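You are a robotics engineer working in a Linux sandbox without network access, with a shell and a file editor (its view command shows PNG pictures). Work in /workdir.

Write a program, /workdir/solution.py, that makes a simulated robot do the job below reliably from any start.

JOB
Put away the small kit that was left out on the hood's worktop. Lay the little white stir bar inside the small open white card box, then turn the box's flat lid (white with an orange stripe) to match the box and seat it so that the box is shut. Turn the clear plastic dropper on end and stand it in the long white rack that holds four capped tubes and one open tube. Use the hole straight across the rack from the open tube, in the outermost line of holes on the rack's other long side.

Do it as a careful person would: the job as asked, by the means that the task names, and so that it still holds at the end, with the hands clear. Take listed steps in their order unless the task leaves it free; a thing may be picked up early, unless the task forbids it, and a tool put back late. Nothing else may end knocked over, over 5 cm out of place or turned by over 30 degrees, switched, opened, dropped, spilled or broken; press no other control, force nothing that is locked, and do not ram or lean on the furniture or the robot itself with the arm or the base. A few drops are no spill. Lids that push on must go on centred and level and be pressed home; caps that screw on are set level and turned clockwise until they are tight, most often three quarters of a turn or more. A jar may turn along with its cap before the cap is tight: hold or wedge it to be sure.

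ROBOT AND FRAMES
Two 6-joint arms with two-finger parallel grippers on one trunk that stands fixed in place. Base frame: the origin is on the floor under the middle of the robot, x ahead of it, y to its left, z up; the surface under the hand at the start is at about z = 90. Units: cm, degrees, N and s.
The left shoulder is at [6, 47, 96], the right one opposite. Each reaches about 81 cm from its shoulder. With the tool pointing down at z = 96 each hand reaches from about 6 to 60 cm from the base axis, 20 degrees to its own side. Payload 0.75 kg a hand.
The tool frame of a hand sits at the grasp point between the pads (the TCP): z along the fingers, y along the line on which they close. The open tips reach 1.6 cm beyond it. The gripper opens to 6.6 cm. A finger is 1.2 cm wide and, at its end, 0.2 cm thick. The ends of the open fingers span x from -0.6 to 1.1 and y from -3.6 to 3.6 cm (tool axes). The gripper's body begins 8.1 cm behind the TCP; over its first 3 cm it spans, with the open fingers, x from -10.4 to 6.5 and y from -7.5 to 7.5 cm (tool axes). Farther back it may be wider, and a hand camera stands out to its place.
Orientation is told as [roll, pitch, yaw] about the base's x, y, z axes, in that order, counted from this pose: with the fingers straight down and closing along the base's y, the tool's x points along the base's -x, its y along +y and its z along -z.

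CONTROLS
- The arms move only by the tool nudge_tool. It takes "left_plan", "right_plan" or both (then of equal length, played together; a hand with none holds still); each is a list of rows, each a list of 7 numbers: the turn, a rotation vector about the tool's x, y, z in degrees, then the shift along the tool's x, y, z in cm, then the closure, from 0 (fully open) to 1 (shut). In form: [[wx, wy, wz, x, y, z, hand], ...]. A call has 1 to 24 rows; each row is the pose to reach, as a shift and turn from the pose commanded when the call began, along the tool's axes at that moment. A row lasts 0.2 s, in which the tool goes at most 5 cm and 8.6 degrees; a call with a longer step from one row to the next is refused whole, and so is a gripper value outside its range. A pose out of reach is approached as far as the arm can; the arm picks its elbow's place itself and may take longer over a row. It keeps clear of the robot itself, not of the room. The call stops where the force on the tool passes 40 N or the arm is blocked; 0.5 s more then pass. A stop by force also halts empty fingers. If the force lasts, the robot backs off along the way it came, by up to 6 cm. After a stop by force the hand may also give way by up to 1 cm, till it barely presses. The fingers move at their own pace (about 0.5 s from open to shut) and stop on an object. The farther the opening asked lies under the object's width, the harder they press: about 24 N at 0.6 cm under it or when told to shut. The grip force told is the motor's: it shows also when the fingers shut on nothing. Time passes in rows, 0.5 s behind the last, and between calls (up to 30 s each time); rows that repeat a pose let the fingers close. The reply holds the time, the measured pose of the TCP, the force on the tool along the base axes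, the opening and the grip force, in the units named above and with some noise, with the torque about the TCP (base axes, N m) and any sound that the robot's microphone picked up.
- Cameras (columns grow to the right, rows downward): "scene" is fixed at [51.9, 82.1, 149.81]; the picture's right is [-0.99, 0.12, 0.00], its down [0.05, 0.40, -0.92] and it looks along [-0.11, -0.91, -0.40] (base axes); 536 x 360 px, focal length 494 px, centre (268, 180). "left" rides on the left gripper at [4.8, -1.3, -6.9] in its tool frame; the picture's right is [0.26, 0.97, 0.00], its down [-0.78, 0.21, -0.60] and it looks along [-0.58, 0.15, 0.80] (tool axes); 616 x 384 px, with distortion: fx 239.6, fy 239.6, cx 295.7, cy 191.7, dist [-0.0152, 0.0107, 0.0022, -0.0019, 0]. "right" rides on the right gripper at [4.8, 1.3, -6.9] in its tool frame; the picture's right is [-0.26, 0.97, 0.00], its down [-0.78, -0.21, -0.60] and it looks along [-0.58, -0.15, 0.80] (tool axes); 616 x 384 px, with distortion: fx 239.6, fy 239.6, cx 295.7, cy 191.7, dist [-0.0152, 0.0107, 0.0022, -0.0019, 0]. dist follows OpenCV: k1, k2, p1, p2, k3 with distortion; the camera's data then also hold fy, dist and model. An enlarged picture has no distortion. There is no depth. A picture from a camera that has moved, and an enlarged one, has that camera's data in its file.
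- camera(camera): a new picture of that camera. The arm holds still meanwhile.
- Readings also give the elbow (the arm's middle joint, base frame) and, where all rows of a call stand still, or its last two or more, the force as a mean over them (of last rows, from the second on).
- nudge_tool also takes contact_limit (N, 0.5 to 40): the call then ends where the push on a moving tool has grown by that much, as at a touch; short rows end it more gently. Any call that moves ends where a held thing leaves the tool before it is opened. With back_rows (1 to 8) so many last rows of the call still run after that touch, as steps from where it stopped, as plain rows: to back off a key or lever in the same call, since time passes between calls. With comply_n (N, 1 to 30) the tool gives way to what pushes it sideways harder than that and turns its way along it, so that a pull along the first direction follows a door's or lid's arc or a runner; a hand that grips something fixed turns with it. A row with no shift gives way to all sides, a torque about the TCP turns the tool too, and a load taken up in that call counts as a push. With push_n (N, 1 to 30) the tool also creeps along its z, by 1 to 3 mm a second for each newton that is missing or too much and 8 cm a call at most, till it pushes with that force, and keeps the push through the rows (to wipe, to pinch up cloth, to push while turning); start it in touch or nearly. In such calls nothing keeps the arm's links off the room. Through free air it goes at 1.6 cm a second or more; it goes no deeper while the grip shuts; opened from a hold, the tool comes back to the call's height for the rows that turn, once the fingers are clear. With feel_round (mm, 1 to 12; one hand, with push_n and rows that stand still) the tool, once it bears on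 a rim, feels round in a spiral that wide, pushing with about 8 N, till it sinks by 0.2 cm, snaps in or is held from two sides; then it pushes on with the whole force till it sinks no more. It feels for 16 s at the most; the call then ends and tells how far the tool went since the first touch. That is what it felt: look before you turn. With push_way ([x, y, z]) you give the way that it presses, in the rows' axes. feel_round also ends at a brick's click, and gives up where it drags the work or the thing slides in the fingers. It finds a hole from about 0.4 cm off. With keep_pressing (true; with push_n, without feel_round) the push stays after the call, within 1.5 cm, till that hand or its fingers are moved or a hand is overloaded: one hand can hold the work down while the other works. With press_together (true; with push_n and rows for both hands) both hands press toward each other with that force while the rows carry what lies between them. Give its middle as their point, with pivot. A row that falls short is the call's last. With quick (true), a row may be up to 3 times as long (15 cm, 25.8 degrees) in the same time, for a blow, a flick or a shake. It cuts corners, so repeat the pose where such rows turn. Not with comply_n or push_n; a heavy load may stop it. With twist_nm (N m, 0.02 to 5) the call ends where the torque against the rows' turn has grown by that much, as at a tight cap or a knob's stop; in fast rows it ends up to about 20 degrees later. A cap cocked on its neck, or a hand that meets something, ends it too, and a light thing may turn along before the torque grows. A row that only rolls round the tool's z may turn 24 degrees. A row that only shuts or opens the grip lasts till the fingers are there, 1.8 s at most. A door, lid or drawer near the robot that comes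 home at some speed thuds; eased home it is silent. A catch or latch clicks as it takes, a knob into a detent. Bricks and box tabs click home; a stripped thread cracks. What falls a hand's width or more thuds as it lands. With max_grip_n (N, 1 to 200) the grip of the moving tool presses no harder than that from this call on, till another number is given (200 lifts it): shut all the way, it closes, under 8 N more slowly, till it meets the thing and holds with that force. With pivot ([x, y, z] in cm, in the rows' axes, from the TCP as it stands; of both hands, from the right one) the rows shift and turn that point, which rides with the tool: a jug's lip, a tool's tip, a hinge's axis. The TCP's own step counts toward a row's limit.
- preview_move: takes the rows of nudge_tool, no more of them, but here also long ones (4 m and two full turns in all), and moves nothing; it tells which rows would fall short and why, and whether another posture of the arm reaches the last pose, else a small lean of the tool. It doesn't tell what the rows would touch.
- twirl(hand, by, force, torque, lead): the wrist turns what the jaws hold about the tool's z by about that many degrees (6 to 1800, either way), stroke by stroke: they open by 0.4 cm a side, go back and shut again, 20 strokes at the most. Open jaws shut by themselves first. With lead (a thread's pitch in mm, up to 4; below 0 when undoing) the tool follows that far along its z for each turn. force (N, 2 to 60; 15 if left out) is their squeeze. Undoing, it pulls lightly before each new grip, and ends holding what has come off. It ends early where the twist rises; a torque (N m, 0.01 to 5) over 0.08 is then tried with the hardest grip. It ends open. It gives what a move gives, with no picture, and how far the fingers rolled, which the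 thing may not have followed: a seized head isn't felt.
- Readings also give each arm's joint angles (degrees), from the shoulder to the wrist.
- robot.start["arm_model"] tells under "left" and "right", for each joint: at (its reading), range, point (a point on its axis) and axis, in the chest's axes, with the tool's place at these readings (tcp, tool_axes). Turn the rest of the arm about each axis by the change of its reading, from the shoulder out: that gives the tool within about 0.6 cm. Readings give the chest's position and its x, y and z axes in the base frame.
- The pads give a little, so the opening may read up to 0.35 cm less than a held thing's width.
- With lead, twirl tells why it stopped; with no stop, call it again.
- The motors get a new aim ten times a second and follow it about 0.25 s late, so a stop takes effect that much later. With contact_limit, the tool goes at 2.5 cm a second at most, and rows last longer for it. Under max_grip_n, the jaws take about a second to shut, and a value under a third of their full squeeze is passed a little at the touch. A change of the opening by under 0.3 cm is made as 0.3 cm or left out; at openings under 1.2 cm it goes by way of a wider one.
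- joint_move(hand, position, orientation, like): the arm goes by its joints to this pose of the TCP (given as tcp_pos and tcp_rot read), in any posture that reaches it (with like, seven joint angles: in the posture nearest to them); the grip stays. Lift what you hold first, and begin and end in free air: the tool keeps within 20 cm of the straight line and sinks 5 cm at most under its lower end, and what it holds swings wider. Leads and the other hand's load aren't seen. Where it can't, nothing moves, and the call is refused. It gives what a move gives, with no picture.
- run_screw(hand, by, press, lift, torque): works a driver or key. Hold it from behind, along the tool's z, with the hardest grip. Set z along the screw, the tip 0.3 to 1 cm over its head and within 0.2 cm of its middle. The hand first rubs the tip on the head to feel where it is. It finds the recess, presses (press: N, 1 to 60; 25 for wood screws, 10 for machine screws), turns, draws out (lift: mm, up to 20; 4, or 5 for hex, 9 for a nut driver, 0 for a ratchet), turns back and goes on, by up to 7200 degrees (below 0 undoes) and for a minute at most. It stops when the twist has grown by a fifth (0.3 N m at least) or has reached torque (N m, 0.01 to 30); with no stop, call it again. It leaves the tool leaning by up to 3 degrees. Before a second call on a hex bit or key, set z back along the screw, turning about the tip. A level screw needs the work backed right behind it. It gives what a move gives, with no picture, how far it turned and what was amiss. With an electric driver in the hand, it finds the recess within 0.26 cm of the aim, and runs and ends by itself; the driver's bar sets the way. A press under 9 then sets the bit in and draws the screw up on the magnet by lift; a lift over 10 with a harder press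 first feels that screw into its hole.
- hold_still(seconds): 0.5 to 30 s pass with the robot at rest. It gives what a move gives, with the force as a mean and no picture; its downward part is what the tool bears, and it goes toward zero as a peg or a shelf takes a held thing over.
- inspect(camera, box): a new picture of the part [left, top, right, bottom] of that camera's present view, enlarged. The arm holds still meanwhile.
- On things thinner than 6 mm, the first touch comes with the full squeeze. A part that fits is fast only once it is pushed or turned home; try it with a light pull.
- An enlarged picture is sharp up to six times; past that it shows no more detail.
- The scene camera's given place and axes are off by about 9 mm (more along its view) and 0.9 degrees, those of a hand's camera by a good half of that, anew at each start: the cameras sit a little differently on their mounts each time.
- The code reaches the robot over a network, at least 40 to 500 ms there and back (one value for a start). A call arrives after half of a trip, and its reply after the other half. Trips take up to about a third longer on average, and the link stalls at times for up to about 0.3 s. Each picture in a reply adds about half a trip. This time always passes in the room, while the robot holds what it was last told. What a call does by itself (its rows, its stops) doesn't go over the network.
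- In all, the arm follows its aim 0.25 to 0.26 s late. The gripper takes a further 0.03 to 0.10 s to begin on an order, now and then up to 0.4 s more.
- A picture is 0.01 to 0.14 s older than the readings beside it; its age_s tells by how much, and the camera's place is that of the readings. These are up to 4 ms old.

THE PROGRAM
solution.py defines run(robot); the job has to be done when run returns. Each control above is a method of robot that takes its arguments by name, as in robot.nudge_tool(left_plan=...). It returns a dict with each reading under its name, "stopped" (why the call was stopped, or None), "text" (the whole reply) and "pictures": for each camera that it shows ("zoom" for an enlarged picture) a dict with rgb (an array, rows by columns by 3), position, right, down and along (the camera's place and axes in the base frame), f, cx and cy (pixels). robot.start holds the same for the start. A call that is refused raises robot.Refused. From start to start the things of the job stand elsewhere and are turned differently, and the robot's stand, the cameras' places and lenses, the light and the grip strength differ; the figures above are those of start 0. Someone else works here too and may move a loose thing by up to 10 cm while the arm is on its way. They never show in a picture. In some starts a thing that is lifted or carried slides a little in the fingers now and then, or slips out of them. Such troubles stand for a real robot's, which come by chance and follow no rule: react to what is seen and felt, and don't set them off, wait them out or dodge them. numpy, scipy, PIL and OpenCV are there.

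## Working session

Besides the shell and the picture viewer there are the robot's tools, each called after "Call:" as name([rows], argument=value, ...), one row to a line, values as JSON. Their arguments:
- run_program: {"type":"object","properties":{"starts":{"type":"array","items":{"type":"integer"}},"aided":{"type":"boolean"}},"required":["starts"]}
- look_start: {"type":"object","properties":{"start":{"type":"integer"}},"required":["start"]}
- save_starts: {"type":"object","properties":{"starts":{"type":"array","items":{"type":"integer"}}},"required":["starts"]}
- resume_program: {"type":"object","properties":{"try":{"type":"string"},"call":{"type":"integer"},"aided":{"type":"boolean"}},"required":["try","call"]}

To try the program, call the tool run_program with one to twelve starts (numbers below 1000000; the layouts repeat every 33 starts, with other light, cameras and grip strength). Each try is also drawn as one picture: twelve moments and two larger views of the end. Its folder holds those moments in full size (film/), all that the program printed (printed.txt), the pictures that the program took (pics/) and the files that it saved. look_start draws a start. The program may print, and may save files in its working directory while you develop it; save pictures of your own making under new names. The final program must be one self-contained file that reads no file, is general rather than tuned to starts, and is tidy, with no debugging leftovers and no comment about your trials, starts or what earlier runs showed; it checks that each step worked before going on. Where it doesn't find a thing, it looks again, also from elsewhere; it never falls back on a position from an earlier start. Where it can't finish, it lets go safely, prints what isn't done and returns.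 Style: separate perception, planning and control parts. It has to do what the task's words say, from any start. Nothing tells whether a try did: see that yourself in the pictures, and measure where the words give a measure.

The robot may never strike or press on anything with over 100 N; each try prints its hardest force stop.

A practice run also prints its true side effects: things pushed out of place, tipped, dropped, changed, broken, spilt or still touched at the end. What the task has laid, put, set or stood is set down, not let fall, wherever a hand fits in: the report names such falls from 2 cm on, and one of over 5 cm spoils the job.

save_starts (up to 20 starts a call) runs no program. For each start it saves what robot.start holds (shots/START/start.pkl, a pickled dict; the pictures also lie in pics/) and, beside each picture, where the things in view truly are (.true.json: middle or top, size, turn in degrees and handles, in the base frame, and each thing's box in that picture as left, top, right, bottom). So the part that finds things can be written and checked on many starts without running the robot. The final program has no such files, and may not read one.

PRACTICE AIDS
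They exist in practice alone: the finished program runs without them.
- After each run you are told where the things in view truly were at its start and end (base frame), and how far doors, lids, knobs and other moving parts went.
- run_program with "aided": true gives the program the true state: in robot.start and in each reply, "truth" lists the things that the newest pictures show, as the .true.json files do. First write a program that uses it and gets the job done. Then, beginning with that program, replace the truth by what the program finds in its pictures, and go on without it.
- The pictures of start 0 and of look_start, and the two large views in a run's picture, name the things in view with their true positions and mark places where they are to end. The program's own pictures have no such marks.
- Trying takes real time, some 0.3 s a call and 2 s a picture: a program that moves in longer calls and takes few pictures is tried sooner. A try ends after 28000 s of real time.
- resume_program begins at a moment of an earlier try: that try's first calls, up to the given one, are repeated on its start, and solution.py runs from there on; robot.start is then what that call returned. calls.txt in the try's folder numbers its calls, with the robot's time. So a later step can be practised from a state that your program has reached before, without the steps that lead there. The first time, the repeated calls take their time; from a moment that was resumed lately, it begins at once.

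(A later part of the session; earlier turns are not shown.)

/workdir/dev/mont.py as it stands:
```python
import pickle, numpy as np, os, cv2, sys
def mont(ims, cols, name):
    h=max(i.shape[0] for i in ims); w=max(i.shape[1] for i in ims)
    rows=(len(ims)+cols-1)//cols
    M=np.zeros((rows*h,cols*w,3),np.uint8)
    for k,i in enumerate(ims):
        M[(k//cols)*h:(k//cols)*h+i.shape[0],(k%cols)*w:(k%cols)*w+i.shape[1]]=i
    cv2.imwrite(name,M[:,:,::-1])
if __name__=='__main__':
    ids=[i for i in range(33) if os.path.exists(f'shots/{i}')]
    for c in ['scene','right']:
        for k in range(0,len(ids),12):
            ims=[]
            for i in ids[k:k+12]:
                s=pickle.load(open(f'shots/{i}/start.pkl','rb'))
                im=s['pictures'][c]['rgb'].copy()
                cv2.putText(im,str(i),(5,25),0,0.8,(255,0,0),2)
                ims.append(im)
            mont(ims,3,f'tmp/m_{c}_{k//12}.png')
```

View /workdir/tmp/a.png

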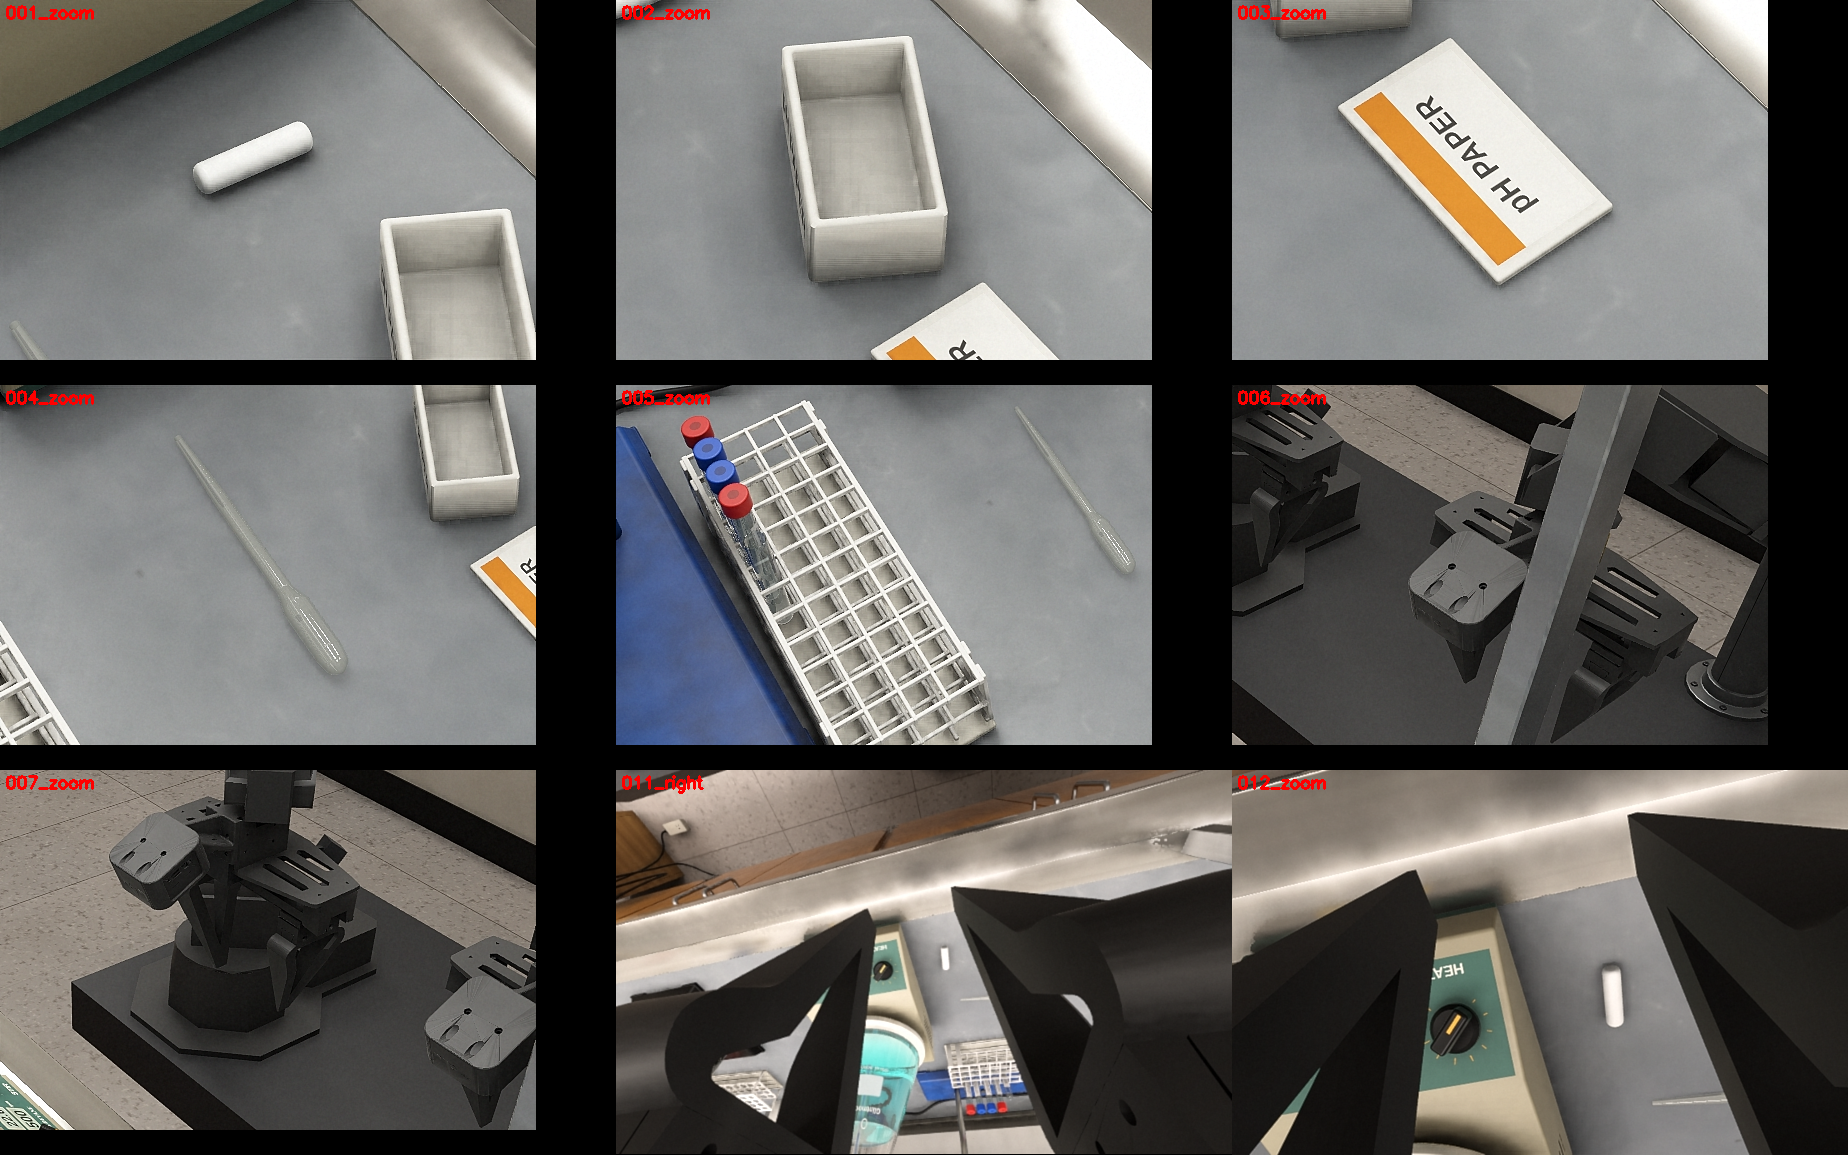

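```bash
cd /workdir; cat > dev/common.py <<'E'
import pickle, json, numpy as np, os, cv2
from mont import mont
IDS=[i for i in range(33) if os.path.exists(f'/workdir/shots/{i}')]
def load(i):
    s=pickle.load(open(f'/workdir/shots/{i}/start.pkl','rb'))
    T={}
    for c in ['scene','right','left']:
        for t in json.load(open(f'/workdir/shots/{i}/pics/000_{c}.true.json'))['things']:
            T.setdefault(t['name'],t)
    off=np.array(T['sample rack front hole']['top'])-[65.2,-16.5,90.5]
    return s,T,np.round(off,1)
def proj(p,X):
    d=np.asarray(X,float)-p['position']
    z=d@p['along']; x=(d@p['right'])/z; y=(d@p['down'])/z
    if 'dist' in p:
        k1,k2,p1,p2,k3=p['dist']; r2=x*x+y*y; g=1+r2*(k1+r2*(k2+r2*k3))
        x,y=x*g+2*p1*x*y+p2*(r2+2*x*x), y*g+p1*(r2+2*y*y)+2*p2*x*y
    u=p['cx']+p['f']*x; v=p['cy']+p.get('fy',p['f'])*y
    return np.stack([np.where(z>0,u,-1e4),np.where(z>0,v,-1e4)],-1)
def warp(p,X):
    uv=proj(p,X).astype(np.float32)-0.5
    im=cv2.remap(p['rgb'],uv[...,0],uv[...,1],cv2.INTER_LINEAR)
    h,w=p['rgb'].shape[:2]
    ok=(uv[...,0]>0)&(uv[...,0]<w-1)&(uv[...,1]>0)&(uv[...,1]<h-1)
    return im,ok
E
cat > dev/map.py <<'E'
from common import *
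res=0.1
xs=np.arange(100,15,-res); ys=np.arange(50,-70,-res)
X=np.stack(np.meshgrid(xs,ys,indexing='ij')+[np.full((len(xs),len(ys)),90.)] if False else [*np.meshgrid(xs,ys,indexing='ij'),np.full((len(xs),len(ys)),90.)],-1)
st=[]
for i in IDS:
    s,T,off=load(i)
    im,ok=warp(s['pictures']['scene'],X+off)
    im=im.astype(np.float16); im[~ok]=np.nan; st.append(im)
M=np.zeros(st[0].shape,np.uint8)
for r in range(0,M.shape[0],50):
    M[r:r+50]=np.nan_to_num(np.nanmedian(np.array([a[r:r+50] for a in st],np.float32),0))
for x in range(20,100,10):
    cv2.line(M,(0,int((100-x)/res)),(M.shape[1],int((100-x)/res)),(255,255,0),1); cv2.putText(M,str(x),(2,int((100-x)/res)),0,0.5,(255,0,0))
for y in range(-70,50,10):
    cv2.line(M,(int((50-y)/res),0),(int((50-y)/res),M.shape[0]),(255,255,0),1); cv2.putText(M,str(y),(int((50-y)/res),15),0,0.5,(255,0,0))
cv2.imwrite('/workdir/tmp/a.png',M[:,:,::-1])
E
cd dev; python3 map.py 2>&1 | tail -3
```

```text
(no output)
```

View /workdir/tmp/a.png

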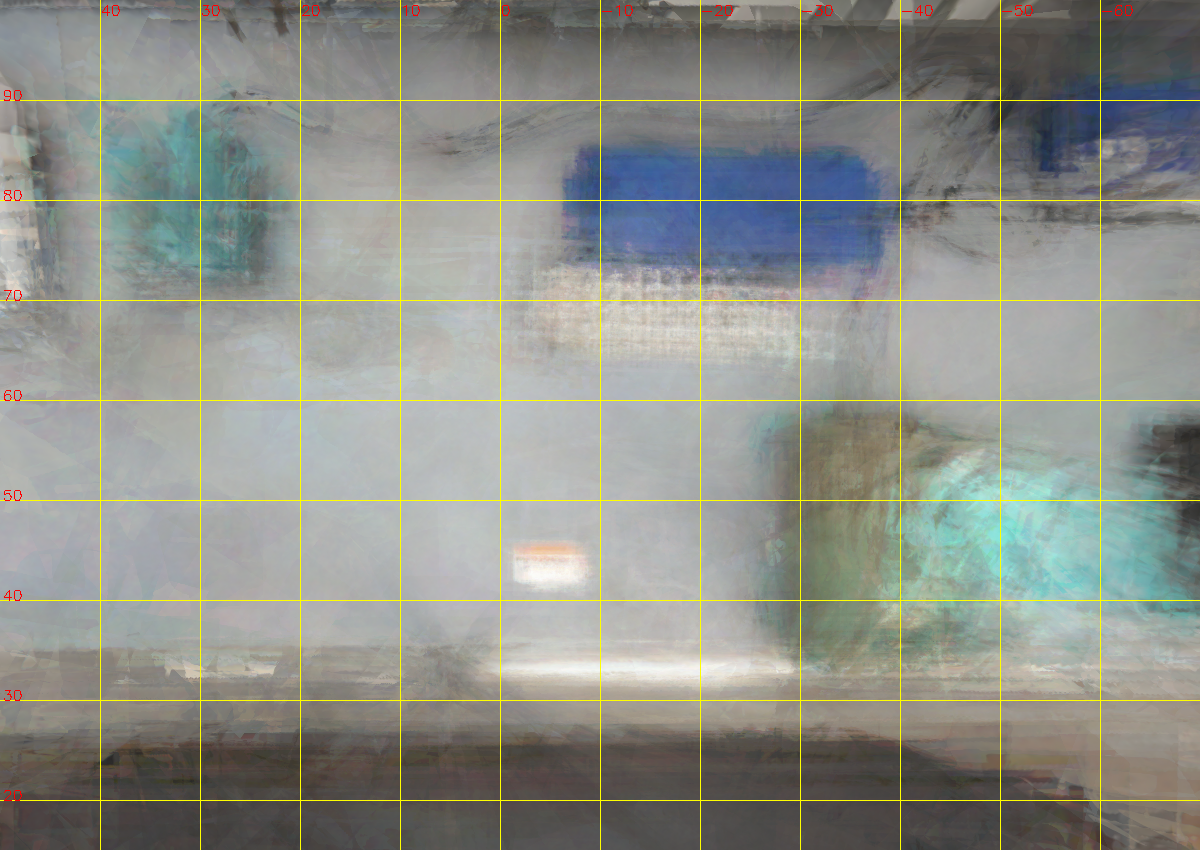

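```bash
cd /workdir/dev; cat > scenecal.py <<'E'
from common import *
from scipy.optimize import least_squares
from scipy.spatial.transform import Rotation as Ro
def boxpts(c,s,yaw):
    a=np.radians(yaw); R=np.array([[np.cos(a),-np.sin(a),0],[np.sin(a),np.cos(a),0],[0,0,1]])
    P=np.array([[i,j,k] for i in(-.5,.5) for j in(-.5,.5) for k in(-.5,.5)])*s
    return P@R.T+c
def adj(p,x):
    q=dict(p); R=Ro.from_rotvec(np.radians(x[3:6])).as_matrix()
    q['position']=p['position']+x[:3]
    for k in('right','down','along'): q[k]=R@p[k]
    return q
def cal(i):
    s,T,off=load(i); p=s['pictures']['scene']
    th=[t for t in json.load(open(f'/workdir/shots/{i}/pics/000_scene.true.json'))['things'] if 'box' in t and t['name'] in('stir bar','indicator paper box','box lid','heat knob','stir knob','rubber stopper','tube cap','small beaker','mixer switch','battery balance tare key')]
    def res(x):
        q=adj(p,x); r=[]
        for t in th:
            b=np.array(t['box'],float); c=(b[:2]+b[2:])/2
            if t['name'] in('indicator paper box','box lid'):
                uv=proj(q,boxpts(np.array(t['centre']),t['size'],t['yaw'])); m=(uv.min(0)+uv.max(0))/2
            else: m=proj(q,t['centre'])
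            r+=list((m-c)/0.5)
        return np.r_[r,x[:3]/0.7,x[3:]/0.6]
    o=least_squares(res,np.zeros(6),loss='cauchy',f_scale=2)
    return adj(p,o.x),o,s,T,off
if __name__=='__main__':
    C={}
    for i in IDS:
        q,o,s,T,off=cal(i); C[i]=o.x
        print(i,np.round(o.x,2),len(o.fun)//2-3,np.round(np.median(abs(o.fun[:-6]))*.5,2))
    pickle.dump(C,open('/workdir/tmp/scenecal.pkl','wb'))
E
python3 scenecal.py
cat > ovl.py <<'E'
from scenecal import *
import sys
C=pickle.load(open('/workdir/tmp/scenecal.pkl','rb'))
def box(lo,hi):
    P=np.array([[[lo,hi][i][0],[lo,hi][j][1],[lo,hi][k][2]] for i in(0,1) for j in(0,1) for k in(0,1)],float)
    return [(P[a],P[b]) for a in range(8) for b in range(a) if bin(a^b).count('1')==1]
def cyl(c,r,z0,z1,r1=None):
    r1=r if r1 is None else r1
    a=np.linspace(0,2*np.pi,13); L=[]
    for k in range(12):
        f=lambda a,r,z:np.array([c[0]+r*np.cos(a),c[1]+r*np.sin(a),z])
        L+=[(f(a[k],r,z0),f(a[k+1],r,z0)),(f(a[k],r1,z1),f(a[k+1],r1,z1))]
        if k%3==0: L.append((f(a[k],r,z0),f(a[k],r1,z1)))
    return L
exec(open('/workdir/dev/model.py').read())
ims=[]
for i in map(int,sys.argv[1:]):
    s,T,off=load(i); q=adj(s['pictures']['scene'],C[i]); k=1.7
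    im=cv2.resize(q['rgb'],None,fx=k,fy=k,interpolation=cv2.INTER_CUBIC)
    for a,b in L:
        uv=proj(q,np.linspace(a,b,8)+off)*k
        for u,v in zip(uv[:-1],uv[1:]):
            if min(u[0],v[0])>-5000: cv2.line(im,tuple((u*16).astype(int)),tuple((v*16).astype(int)),(255,0,255),1,cv2.LINE_AA,4)
    cv2.putText(im,str(i),(5,25),0,0.8,(255,0,0),2)
    ims.append(im)
mont(ims,2,'/workdir/tmp/a.png')
E
cat > model.py <<'E'
L=box((32,4,90),(34,6,170))+box((34.4,-43.9,90),(58.2,-28.5,97.5))+cyl((49.8,-36),6.4,100,114,2)+cyl((49.8,-36),2,114,120.3)+cyl((57,-36),.6,90,140)+box((64,-28,90),(72,-5,96))+cyl((66,17),3.3,90,105,1.8)+box((27,-60,90),(34,60,91))
E
python3 ovl.py 4 7 13 15 18 30
```

```text
0 [ 0.01  0.73 -0.86 -0.05 -0.68  0.4 ] 7 0.24
1 [ 0.99  2.39 -1.51  0.19 -0.74 -0.66] 7 0.23
2 [0.   0.67 0.41 0.38 0.04 0.5 ] 6 0.19
3 [-0.73  0.37  0.11 -0.24  0.12  0.44] 7 0.1
4 [0.08 0.64 0.11 0.46 0.14 0.11] 5 0.11
5 [-0.19 -0.17  0.64 -0.1   0.18 -0.02] 9 0.12
6 [ 0.56  0.27 -2.26 -0.45  0.26  0.05] 6 0.18
7 [-0.3   0.99 -0.18  0.26 -0.2  -0.56] 10 0.16
8 [ 0.12  0.13 -0.04 -0.21 -0.17 -0.8 ] 4 0.11
9 [-0.15  0.65 -0.25  0.25  0.82  0.48] 6 0.35
10 [ 0.19 -0.4  -0.31  0.04  0.02 -0.09] 9 0.2
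11 [-0.71  0.97 -0.16 -0.25  0.19  0.12] 7 0.22
12 [ 0.1  -0.49  0.05 -0.41  0.27 -0.35] 9 0.18
13 [ 1.12  1.39  0.27 -1.6   0.11 -0.32] 7 0.19
14 [ 0.42 -0.09 -0.41 -0.27 -0.26  1.12] 4 0.17
15 [-0.77 -0.22 -1.17 -0.2   0.17  0.2 ] 7 0.41
16 [-0.62 -1.01  0.24  0.21  0.26 -0.91] 8 0.26
17 [ 0.3  -0.31  0.2  -0.5  -0.85  0.38] 9 0.19
18 [-0.01 -0.1   0.17 -0.28  0.18 -0.23] 4 0.2
19 [-0.09 -0.66 -0.05 -0.23  0.28 -0.3 ] 6 0.17
20 [-0.13  0.   -1.44 -0.79  0.48 -0.16] 6 0.27
21 [-0.98  0.77  0.39  0.36  0.01 -0.57] 9 0.48
22 [ 0.42  2.18 -0.19 -0.87  0.64  0.07] 6 0.19
23 [-0.24  0.46 -0.12  0.5   0.58 -0.29] 6 0.25
24 [-0.16 -1.32  0.56  0.25  0.29  0.57] 6 0.24
25 [-1.05 -0.45  0.16 -0.17  0.91 -0.2 ] 8 0.18
26 [-0.24  0.77 -0.66 -0.92  0.98  0.38] 7 0.27
27 [-0.59  0.56 -1.02 -0.5   1.09 -1.01] 5 0.13
29 [ 0.97  1.84 -0.41 -0.18  0.06  1.26] 5 0.25
30 [ 0.23  0.07 -0.74  0.29 -0.41  0.14] 10 0.17
31 [ 0.12  0.17 -0.26  0.34  0.65  0.14] 9 0.08
32 [-0.33 -0.28  0.54 -0.7   0.28 -0.89] 4 0.26
```

View /workdir/tmp/a.png

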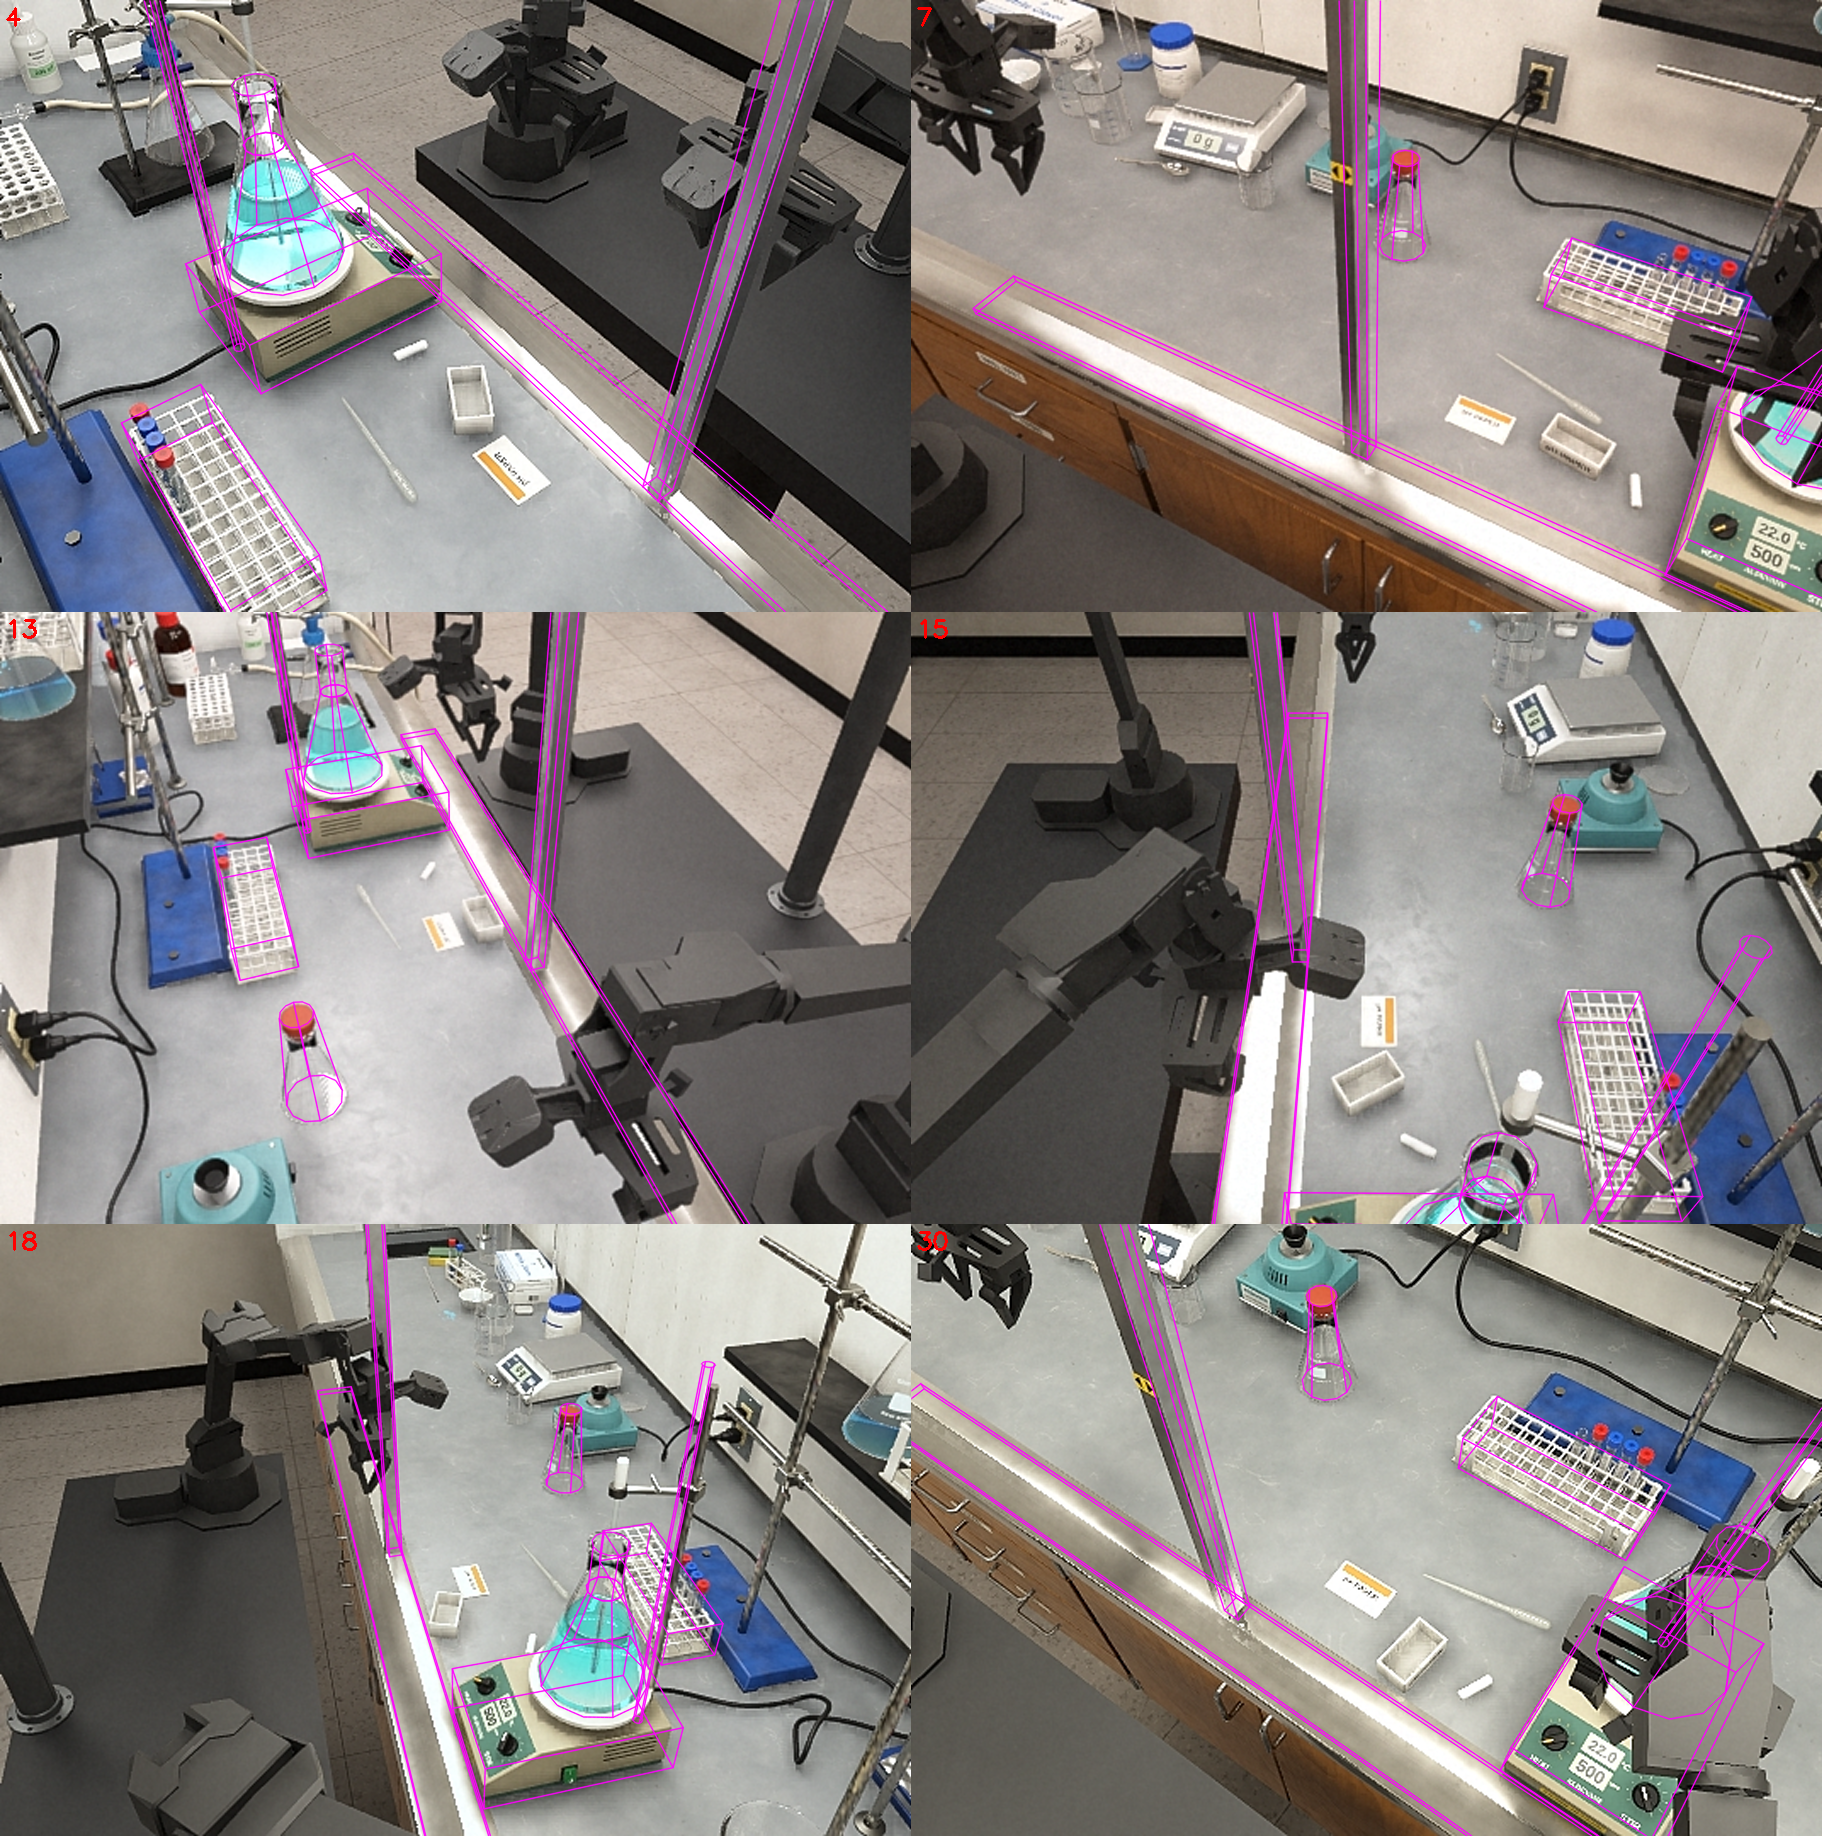

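```bash
cd /workdir/dev; cat > rob.py <<'E'
import numpy as np, pickle, os, time
from scipy.spatial.transform import Rotation as Ro
R0=np.diag([-1.,1,-1])
def rpy2R(r): return Ro.from_euler('xyz',r,degrees=True).as_matrix()@R0
def rv(v): return Ro.from_rotvec(np.radians(v)).as_matrix()
def lg(R): return np.degrees(Ro.from_matrix(R).as_rotvec())
J=[0,1,3,4,5,6]
class Kin:
    def __init__(s,start,h):
        m=start['arm_model'][h]; c=np.array(start['chest position'])
        s.at=np.array(m['at'])[J]; s.P=np.array(m['point'])[J]+c; A=np.array(m['axis'])[J]
        s.A=A/np.linalg.norm(A,axis=1)[:,None]; s.rng=np.array(m['range'])[J]
        s.p=np.array(m['tcp'])+c; s.R=Ro.from_matrix(np.array(m['tool_axes']).T).as_matrix()
    def fk(s,q,full=False):
        R=np.eye(3); t=np.zeros(3); P=[];A=[]
        for i in range(6):
            P.append(R@s.P[i]+t); A.append(R@s.A[i])
            r=rv(s.A[i]*(q[i]-s.at[i]))
            t=t+R@(s.P[i]-r@s.P[i]); R=R@r
        if full: return R@s.R,R@s.p+t,np.array(P),np.array(A)
        return R@s.R,R@s.p+t
class Log:
    def __init__(s,robot): s.r=robot; s.log=[('start',{},robot.start)]; s.last=robot.start; s.Refused=robot.Refused; s.start=robot.start
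    def __getattr__(s,n):
        def f(**k):
            r=getattr(s.r,n)(**k); s.log.append((n,k,r))
            if 't' in r: s.last=r
            return r
        return f
    def save(s): pickle.dump(s.log,open('log.pkl','wb'))
class Arm:
    def __init__(s,rob,h):
        s.rob=rob; s.h=h; s.R,s.p=s.meas(); s.g=0
    def meas(s): l=s.rob.last; return rpy2R(l[s.h+'_tcp_rot']),np.array(l[s.h+'_tcp_pos'])
    def go(s,R,p,g=None,step=3.,rstep=7.,hold=1,**k):
        if g is not None: s.g=g
        p=np.array(p,float)
        while True:
            w=lg(s.R.T@R); d=s.R.T@(p-s.p)
            n=max(1,int(np.ceil(max(np.linalg.norm(w)/rstep,np.linalg.norm(d)/step))))
            m=min(n,24-hold)
            rows=[[*(w*i/n),*(d*i/n),s.g] for i in range(1,m+1)]
            rows+=[rows[-1]]*hold
            r=s.rob.nudge_tool(**{s.h+'_plan':[[float(x) for x in a] for a in rows]},**k)
            s.p=s.p+s.R@(d*m/n); s.R=s.R@rv(w*m/n)
            if r['stopped']:
                print('STOP',r['stopped']); s.R,s.p=s.meas(); return r
            if m==n: break
        Rm,pm=s.meas()
        print('go',np.round(p,2),'err',np.round(pm-p,2),np.round(lg(Rm@R.T),2),'q',r[s.h+'_joint angles'],'F',r[s.h+'_force'],r[s.h+'_width'])
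        return r
E
cd ..; cat > solution.py <<'E'
import sys; sys.path.insert(0,'/workdir/dev')
from rob import *
def run(robot):
    rob=Log(robot); a=Arm(rob,'right')
    T={t['name']:t for t in robot.start['truth']}
    off=np.array(T['sample rack front hole']['top'])-[65.2,-16.5,90.5]
    def go(p,r,g=0):
        a.go(rpy2R(r),np.array(p)+off,g); rob.camera(camera='right')
    try:
        z=a.p[2]
        go([31,-20,z],[0,0,0]); go([38,-13,z],[0,0,0])
        for p,r in [([45,-13,110],[0,0,0]),([45,-13,104],[0,0,0]),([45,-13,99],[0,0,0]),([45,-13,104],[0,0,0]),([50,-13,104],[0,0,0]),([45,-13,104],[0,0,0]),
                    ([45,-8,104],[0,0,0]),([45,-13,104],[0,0,0]),([45,-12,104],[0,0,40]),([47,-10,104],[0,0,80]),([47,-10,104],[0,0,120]),([47,-10,104],[0,0,80]),([45,-12,104],[0,0,0]),([47,-10,104],[0,0,-40]),([47,-10,104],[0,0,-80]),
                    ([47,-10,104],[0,0,0]),([47,-12,104],[0,-20,0]),([50,-12,104],[0,-40,0]),([55,-12,104],[0,-60,0]),([50,-12,104],[0,-40,0]),([47,-12,104],[0,-20,0]),([47,-12,104],[0,0,0]),([42,-12,104],[0,20,0]),([47,-12,104],[0,0,0]),
                    ([47,-12,104],[-25,0,0]),([47,-8,104],[0,0,0]),([47,-6,104],[20,0,0]),([47,-8,104],[0,0,0]),([55,-10,104],[0,0,0]),([55,-10,104],[0,-20,0]),([60,-12,104],[0,-30,0]),([50,-10,110],[0,0,0])]:
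            go(p,r)
        for g in [0.25,0.5,0.75,1,0.75,0.5,0.25,0]:
            a.go(a.R,a.p,g,hold=3); rob.camera(camera='right')
    finally: rob.save()
E
```

```text
(no output)
```

Call:
run_program(starts=[0], aided=true)

```text
start 0: the program ran to its end; ended at 76 s after 84 calls; force stops 0; side effects: none; picture: runs/004_start0/film.png
truly, at the start (base frame, cm): stir bar middle [40.9, -21.4, 90.5], turned -82.0 degrees; indicator paper box middle [48.1, -19.7, 91.3], turned -141.0 degrees; dropper middle [55.0, -13.0, 90.7], turned -90.0 degrees; sample rack front hole top [65.2, -16.5, 90.5], turned -92.0 degrees; heat knob middle [37.9, -31.5, 96.6], turned to 0.0 degrees (shut 0.0, open 270.0); large flask middle [49.8, -36.0, 110.1], turned -104.0 degrees; stir knob middle [37.9, -41.0, 96.6], turned to 90.0 degrees (shut 0.0, open 270.0); thermometer middle [49.8, -36.4, 116.6], turned -135.0 degrees; hotplate stirrer middle [46.3, -36.2, 115.0], turned -90.0 degrees; small beaker middle [65.0, 41.0, 93.6], turned -125.0 degrees; box lid middle [43.0, -5.0, 90.1], turned -90.0 degrees; teaspoon middle [63.5, 60.5, 90.7], turned -84.0 degrees; battery balance tare key middle [70.1, 49.1, 93.6], slid to -0.0 (shut 0.0, open 0.2); mixer switch middle [70.1, 27.6, 92.9], turned to -11.0 degrees (shut -11.0, open 11.0); rubber stopper middle [66.0, 17.0, 103.7], turned -60.0 degrees; tube cap middle [70.7, -24.3, 99.9], turned -115.0 degrees
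truly, at the end (base frame, cm): stir bar middle [40.9, -21.4, 90.5], turned -82.0 degrees; indicator paper box middle [48.1, -19.7, 91.3], turned -141.0 degrees; dropper middle [55.0, -13.0, 90.7], turned -90.0 degrees; sample rack front hole top [65.2, -16.5, 90.5], turned -92.0 degrees; box lid middle [43.0, -5.0, 90.1], turned -90.0 degrees; heat knob middle [37.9, -31.5, 96.6], turned to 0.0 degrees (shut 0.0, open 270.0); large flask middle [49.8, -36.0, 110.1], turned -104.0 degrees; thermometer middle [49.8, -36.4, 116.6], turned -135.0 degrees; hotplate stirrer middle [46.3, -36.2, 115.0], turned -90.0 degrees; tube cap middle [70.9, -18.6, 99.9], turned -120.0 degrees; tube cap middle [70.8, -20.5, 99.9], turned -105.0 degrees; tube cap middle [70.8, -22.4, 99.9], turned -70.0 degrees; sample rack middle [68.1, -15.7, 92.6], turned -92.0 degrees; tube cap middle [70.7, -24.3, 99.9], turned -115.0 degrees; sample tube middle [70.9, -18.6, 95.3], turned -120.0 degrees; blank tube middle [70.9, -16.7, 94.5], turned -90.0 degrees
truly, parts that move: heat knob turns from 0 (shut) to 270 (open) degrees: 0 at the start, 0 to 0 on the way, 0 at the end; stir knob turns from 0 (shut) to 270 (open) degrees: 90 at the start, 90 to 90 on the way, 90 at the end; battery balance tare key slides from 0 (shut) to 2 (open) mm: -0 at the start, -0 to -0 on the way, -0 at the end; mixer switch turns from -11 (shut) to 11 (open) degrees: -11 at the start, -11 to -11 on the way, -11 at the end
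0.2 -0.3  0. ] q [42.5, 37.3, 0.0, 36.4, 0.0, 105.9, 42.5] F [-21.2, -18.2, -11.5] 6.6
go [ 42. -12. 104.] err [-2.73 -0.05  0.78] [ 0.  -0.8  0.3] q [41.2, 42.1, 0.0, 29.8, 14.8, 122.1, 47.3] F [-16.6, -12.2, -6.7] 6.6
go [ 47. -12. 104.] err [-2.36  0.05 -1.17] [-1.3   1.6   0.02] q [42.2, 40.1, 0.0, 35.1, 0.1, 106.9, 42.2] F [24.3, 20.3, 8.4] 6.6
go [ 47. -12. 104.] err [-2.72 -0.19  0.54] [17.8  -0.05 -0.3 ] q [44.2, 48.4, 0.0, 16.2, -5.9, 120.4, 41.7] F [-9.3, -10.0, -4.0] 6.6
go [ 47.  -8. 104.] err [-2.55 -0.06 -0.13] [16.    1.15 -0.47] q [40.7, 34.1, 0.0, 45.2, 12.7, 90.9, 42.5] F [23.1, 20.3, 9.4] 6.6
go [ 47.  -6. 104.] err [-2.51 -0.19  0.43] [16.    1.22  0.03] q [36.8, 26.1, 0.0, 63.4, 30.7, 70.8, 31.8] F [19.9, 15.4, 5.1] 6.6
go [ 47.  -8. 104.] err [-2.73 -0.5   1.8 ] [17.7  -0.16 -0.38] q [40.3, 31.6, 0.0, 46.1, 13.3, 90.4, 42.1] F [-19.0, -17.6, -11.0] 6.6
go [ 55. -10. 104.] err [-5.63  0.29  1.1 ] [17.3   0.04 -0.41] q [35.9, 47.9, 0.0, 17.5, 14.4, 103.8, 41.0] F [-4.4, -2.9, 1.0] 6.6
go [ 55. -10. 104.] err [-5.27  0.44 -0.85] [16.25  1.28 -0.11] q [40.7, 27.9, 0.0, 59.0, -0.5, 68.6, 43.7] F [21.3, 16.6, 6.7] 6.6
go [ 60. -12. 104.] err [-5.57  0.54 -0.62] [16.93  0.92  0.13] q [38.2, 27.9, 0.0, 61.4, -6.9, 58.1, 44.6] F [14.5, 11.8, 4.7] 6.6
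go [ 50. -10. 110.] err [-5.79 -1.55  0.93] [17.6  -0.3   0.05] q [37.7, 30.3, 0.0, 38.0, 13.9, 100.2, 41.4] F [-17.4, -11.6, -9.7] 6.6
go [ 50. -10. 110.] err [-5.78 -1.59  1.02] [17.5  -0.28  0.15] q [37.6, 30.5, 0.0, 37.5, 13.9, 100.6, 41.4] F [-19.8, -15.6, -13.3] 4.99
go [ 50. -10. 110.] err [-5.72 -1.53  0.7 ] [17.6  0.   0. ] q [37.5, 30.5, 0.0, 38.1, 14.1, 100.2, 41.3] F [-5.5, -4.5, -2.9] 3.31
go [ 50. -10. 110.] err [-5.68 -1.64  0.83] [17.4  -0.2   0.03] q [37.5, 30.5, 0.0, 37.8, 13.8, 100.4, 41.3] F [-18.1, -13.7, -13.0] 1.7
go [ 50. -10. 110.] err [-5.7  -1.6   0.84] [17.5  -0.08  0.11] q [37.5, 30.6, 0.0, 37.7, 14.0, 100.4, 41.3] F [-3.2, -2.5, -0.4] 0.0
go [ 50. -10. 110.] err [-5.64 -1.66  0.83] [17.4  -0.2   0.03] q [37.5, 30.6, 0.0, 37.7, 13.9, 100.4, 41.3] F [-11.1, -8.7, -7.0] 1.61
go [ 50. -10. 110.] err [-5.67 -1.62  0.83] [17.6  -0.1   0.02] q [37.5, 30.6, 0.0, 37.7, 14.1, 100.4, 41.3] F [-3.4, -2.7, -0.6] 3.31
go [ 50. -10. 110.] err [-5.64 -1.64  0.8 ] [17.5  -0.2   0.03] q [37.5, 30.6, 0.0, 37.7, 13.9, 100.4, 41.3] F [-4.3, -3.3, -0.5] 4.9
go [ 50. -10. 110.] err [-5.66 -1.6   0.8 ] [17.6  -0.1   0.02] q [37.5, 30.6, 0.0, 37.7, 14.1, 100.4, 41.3] F [-3.2, -2.1, -0.4] 6.6
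```

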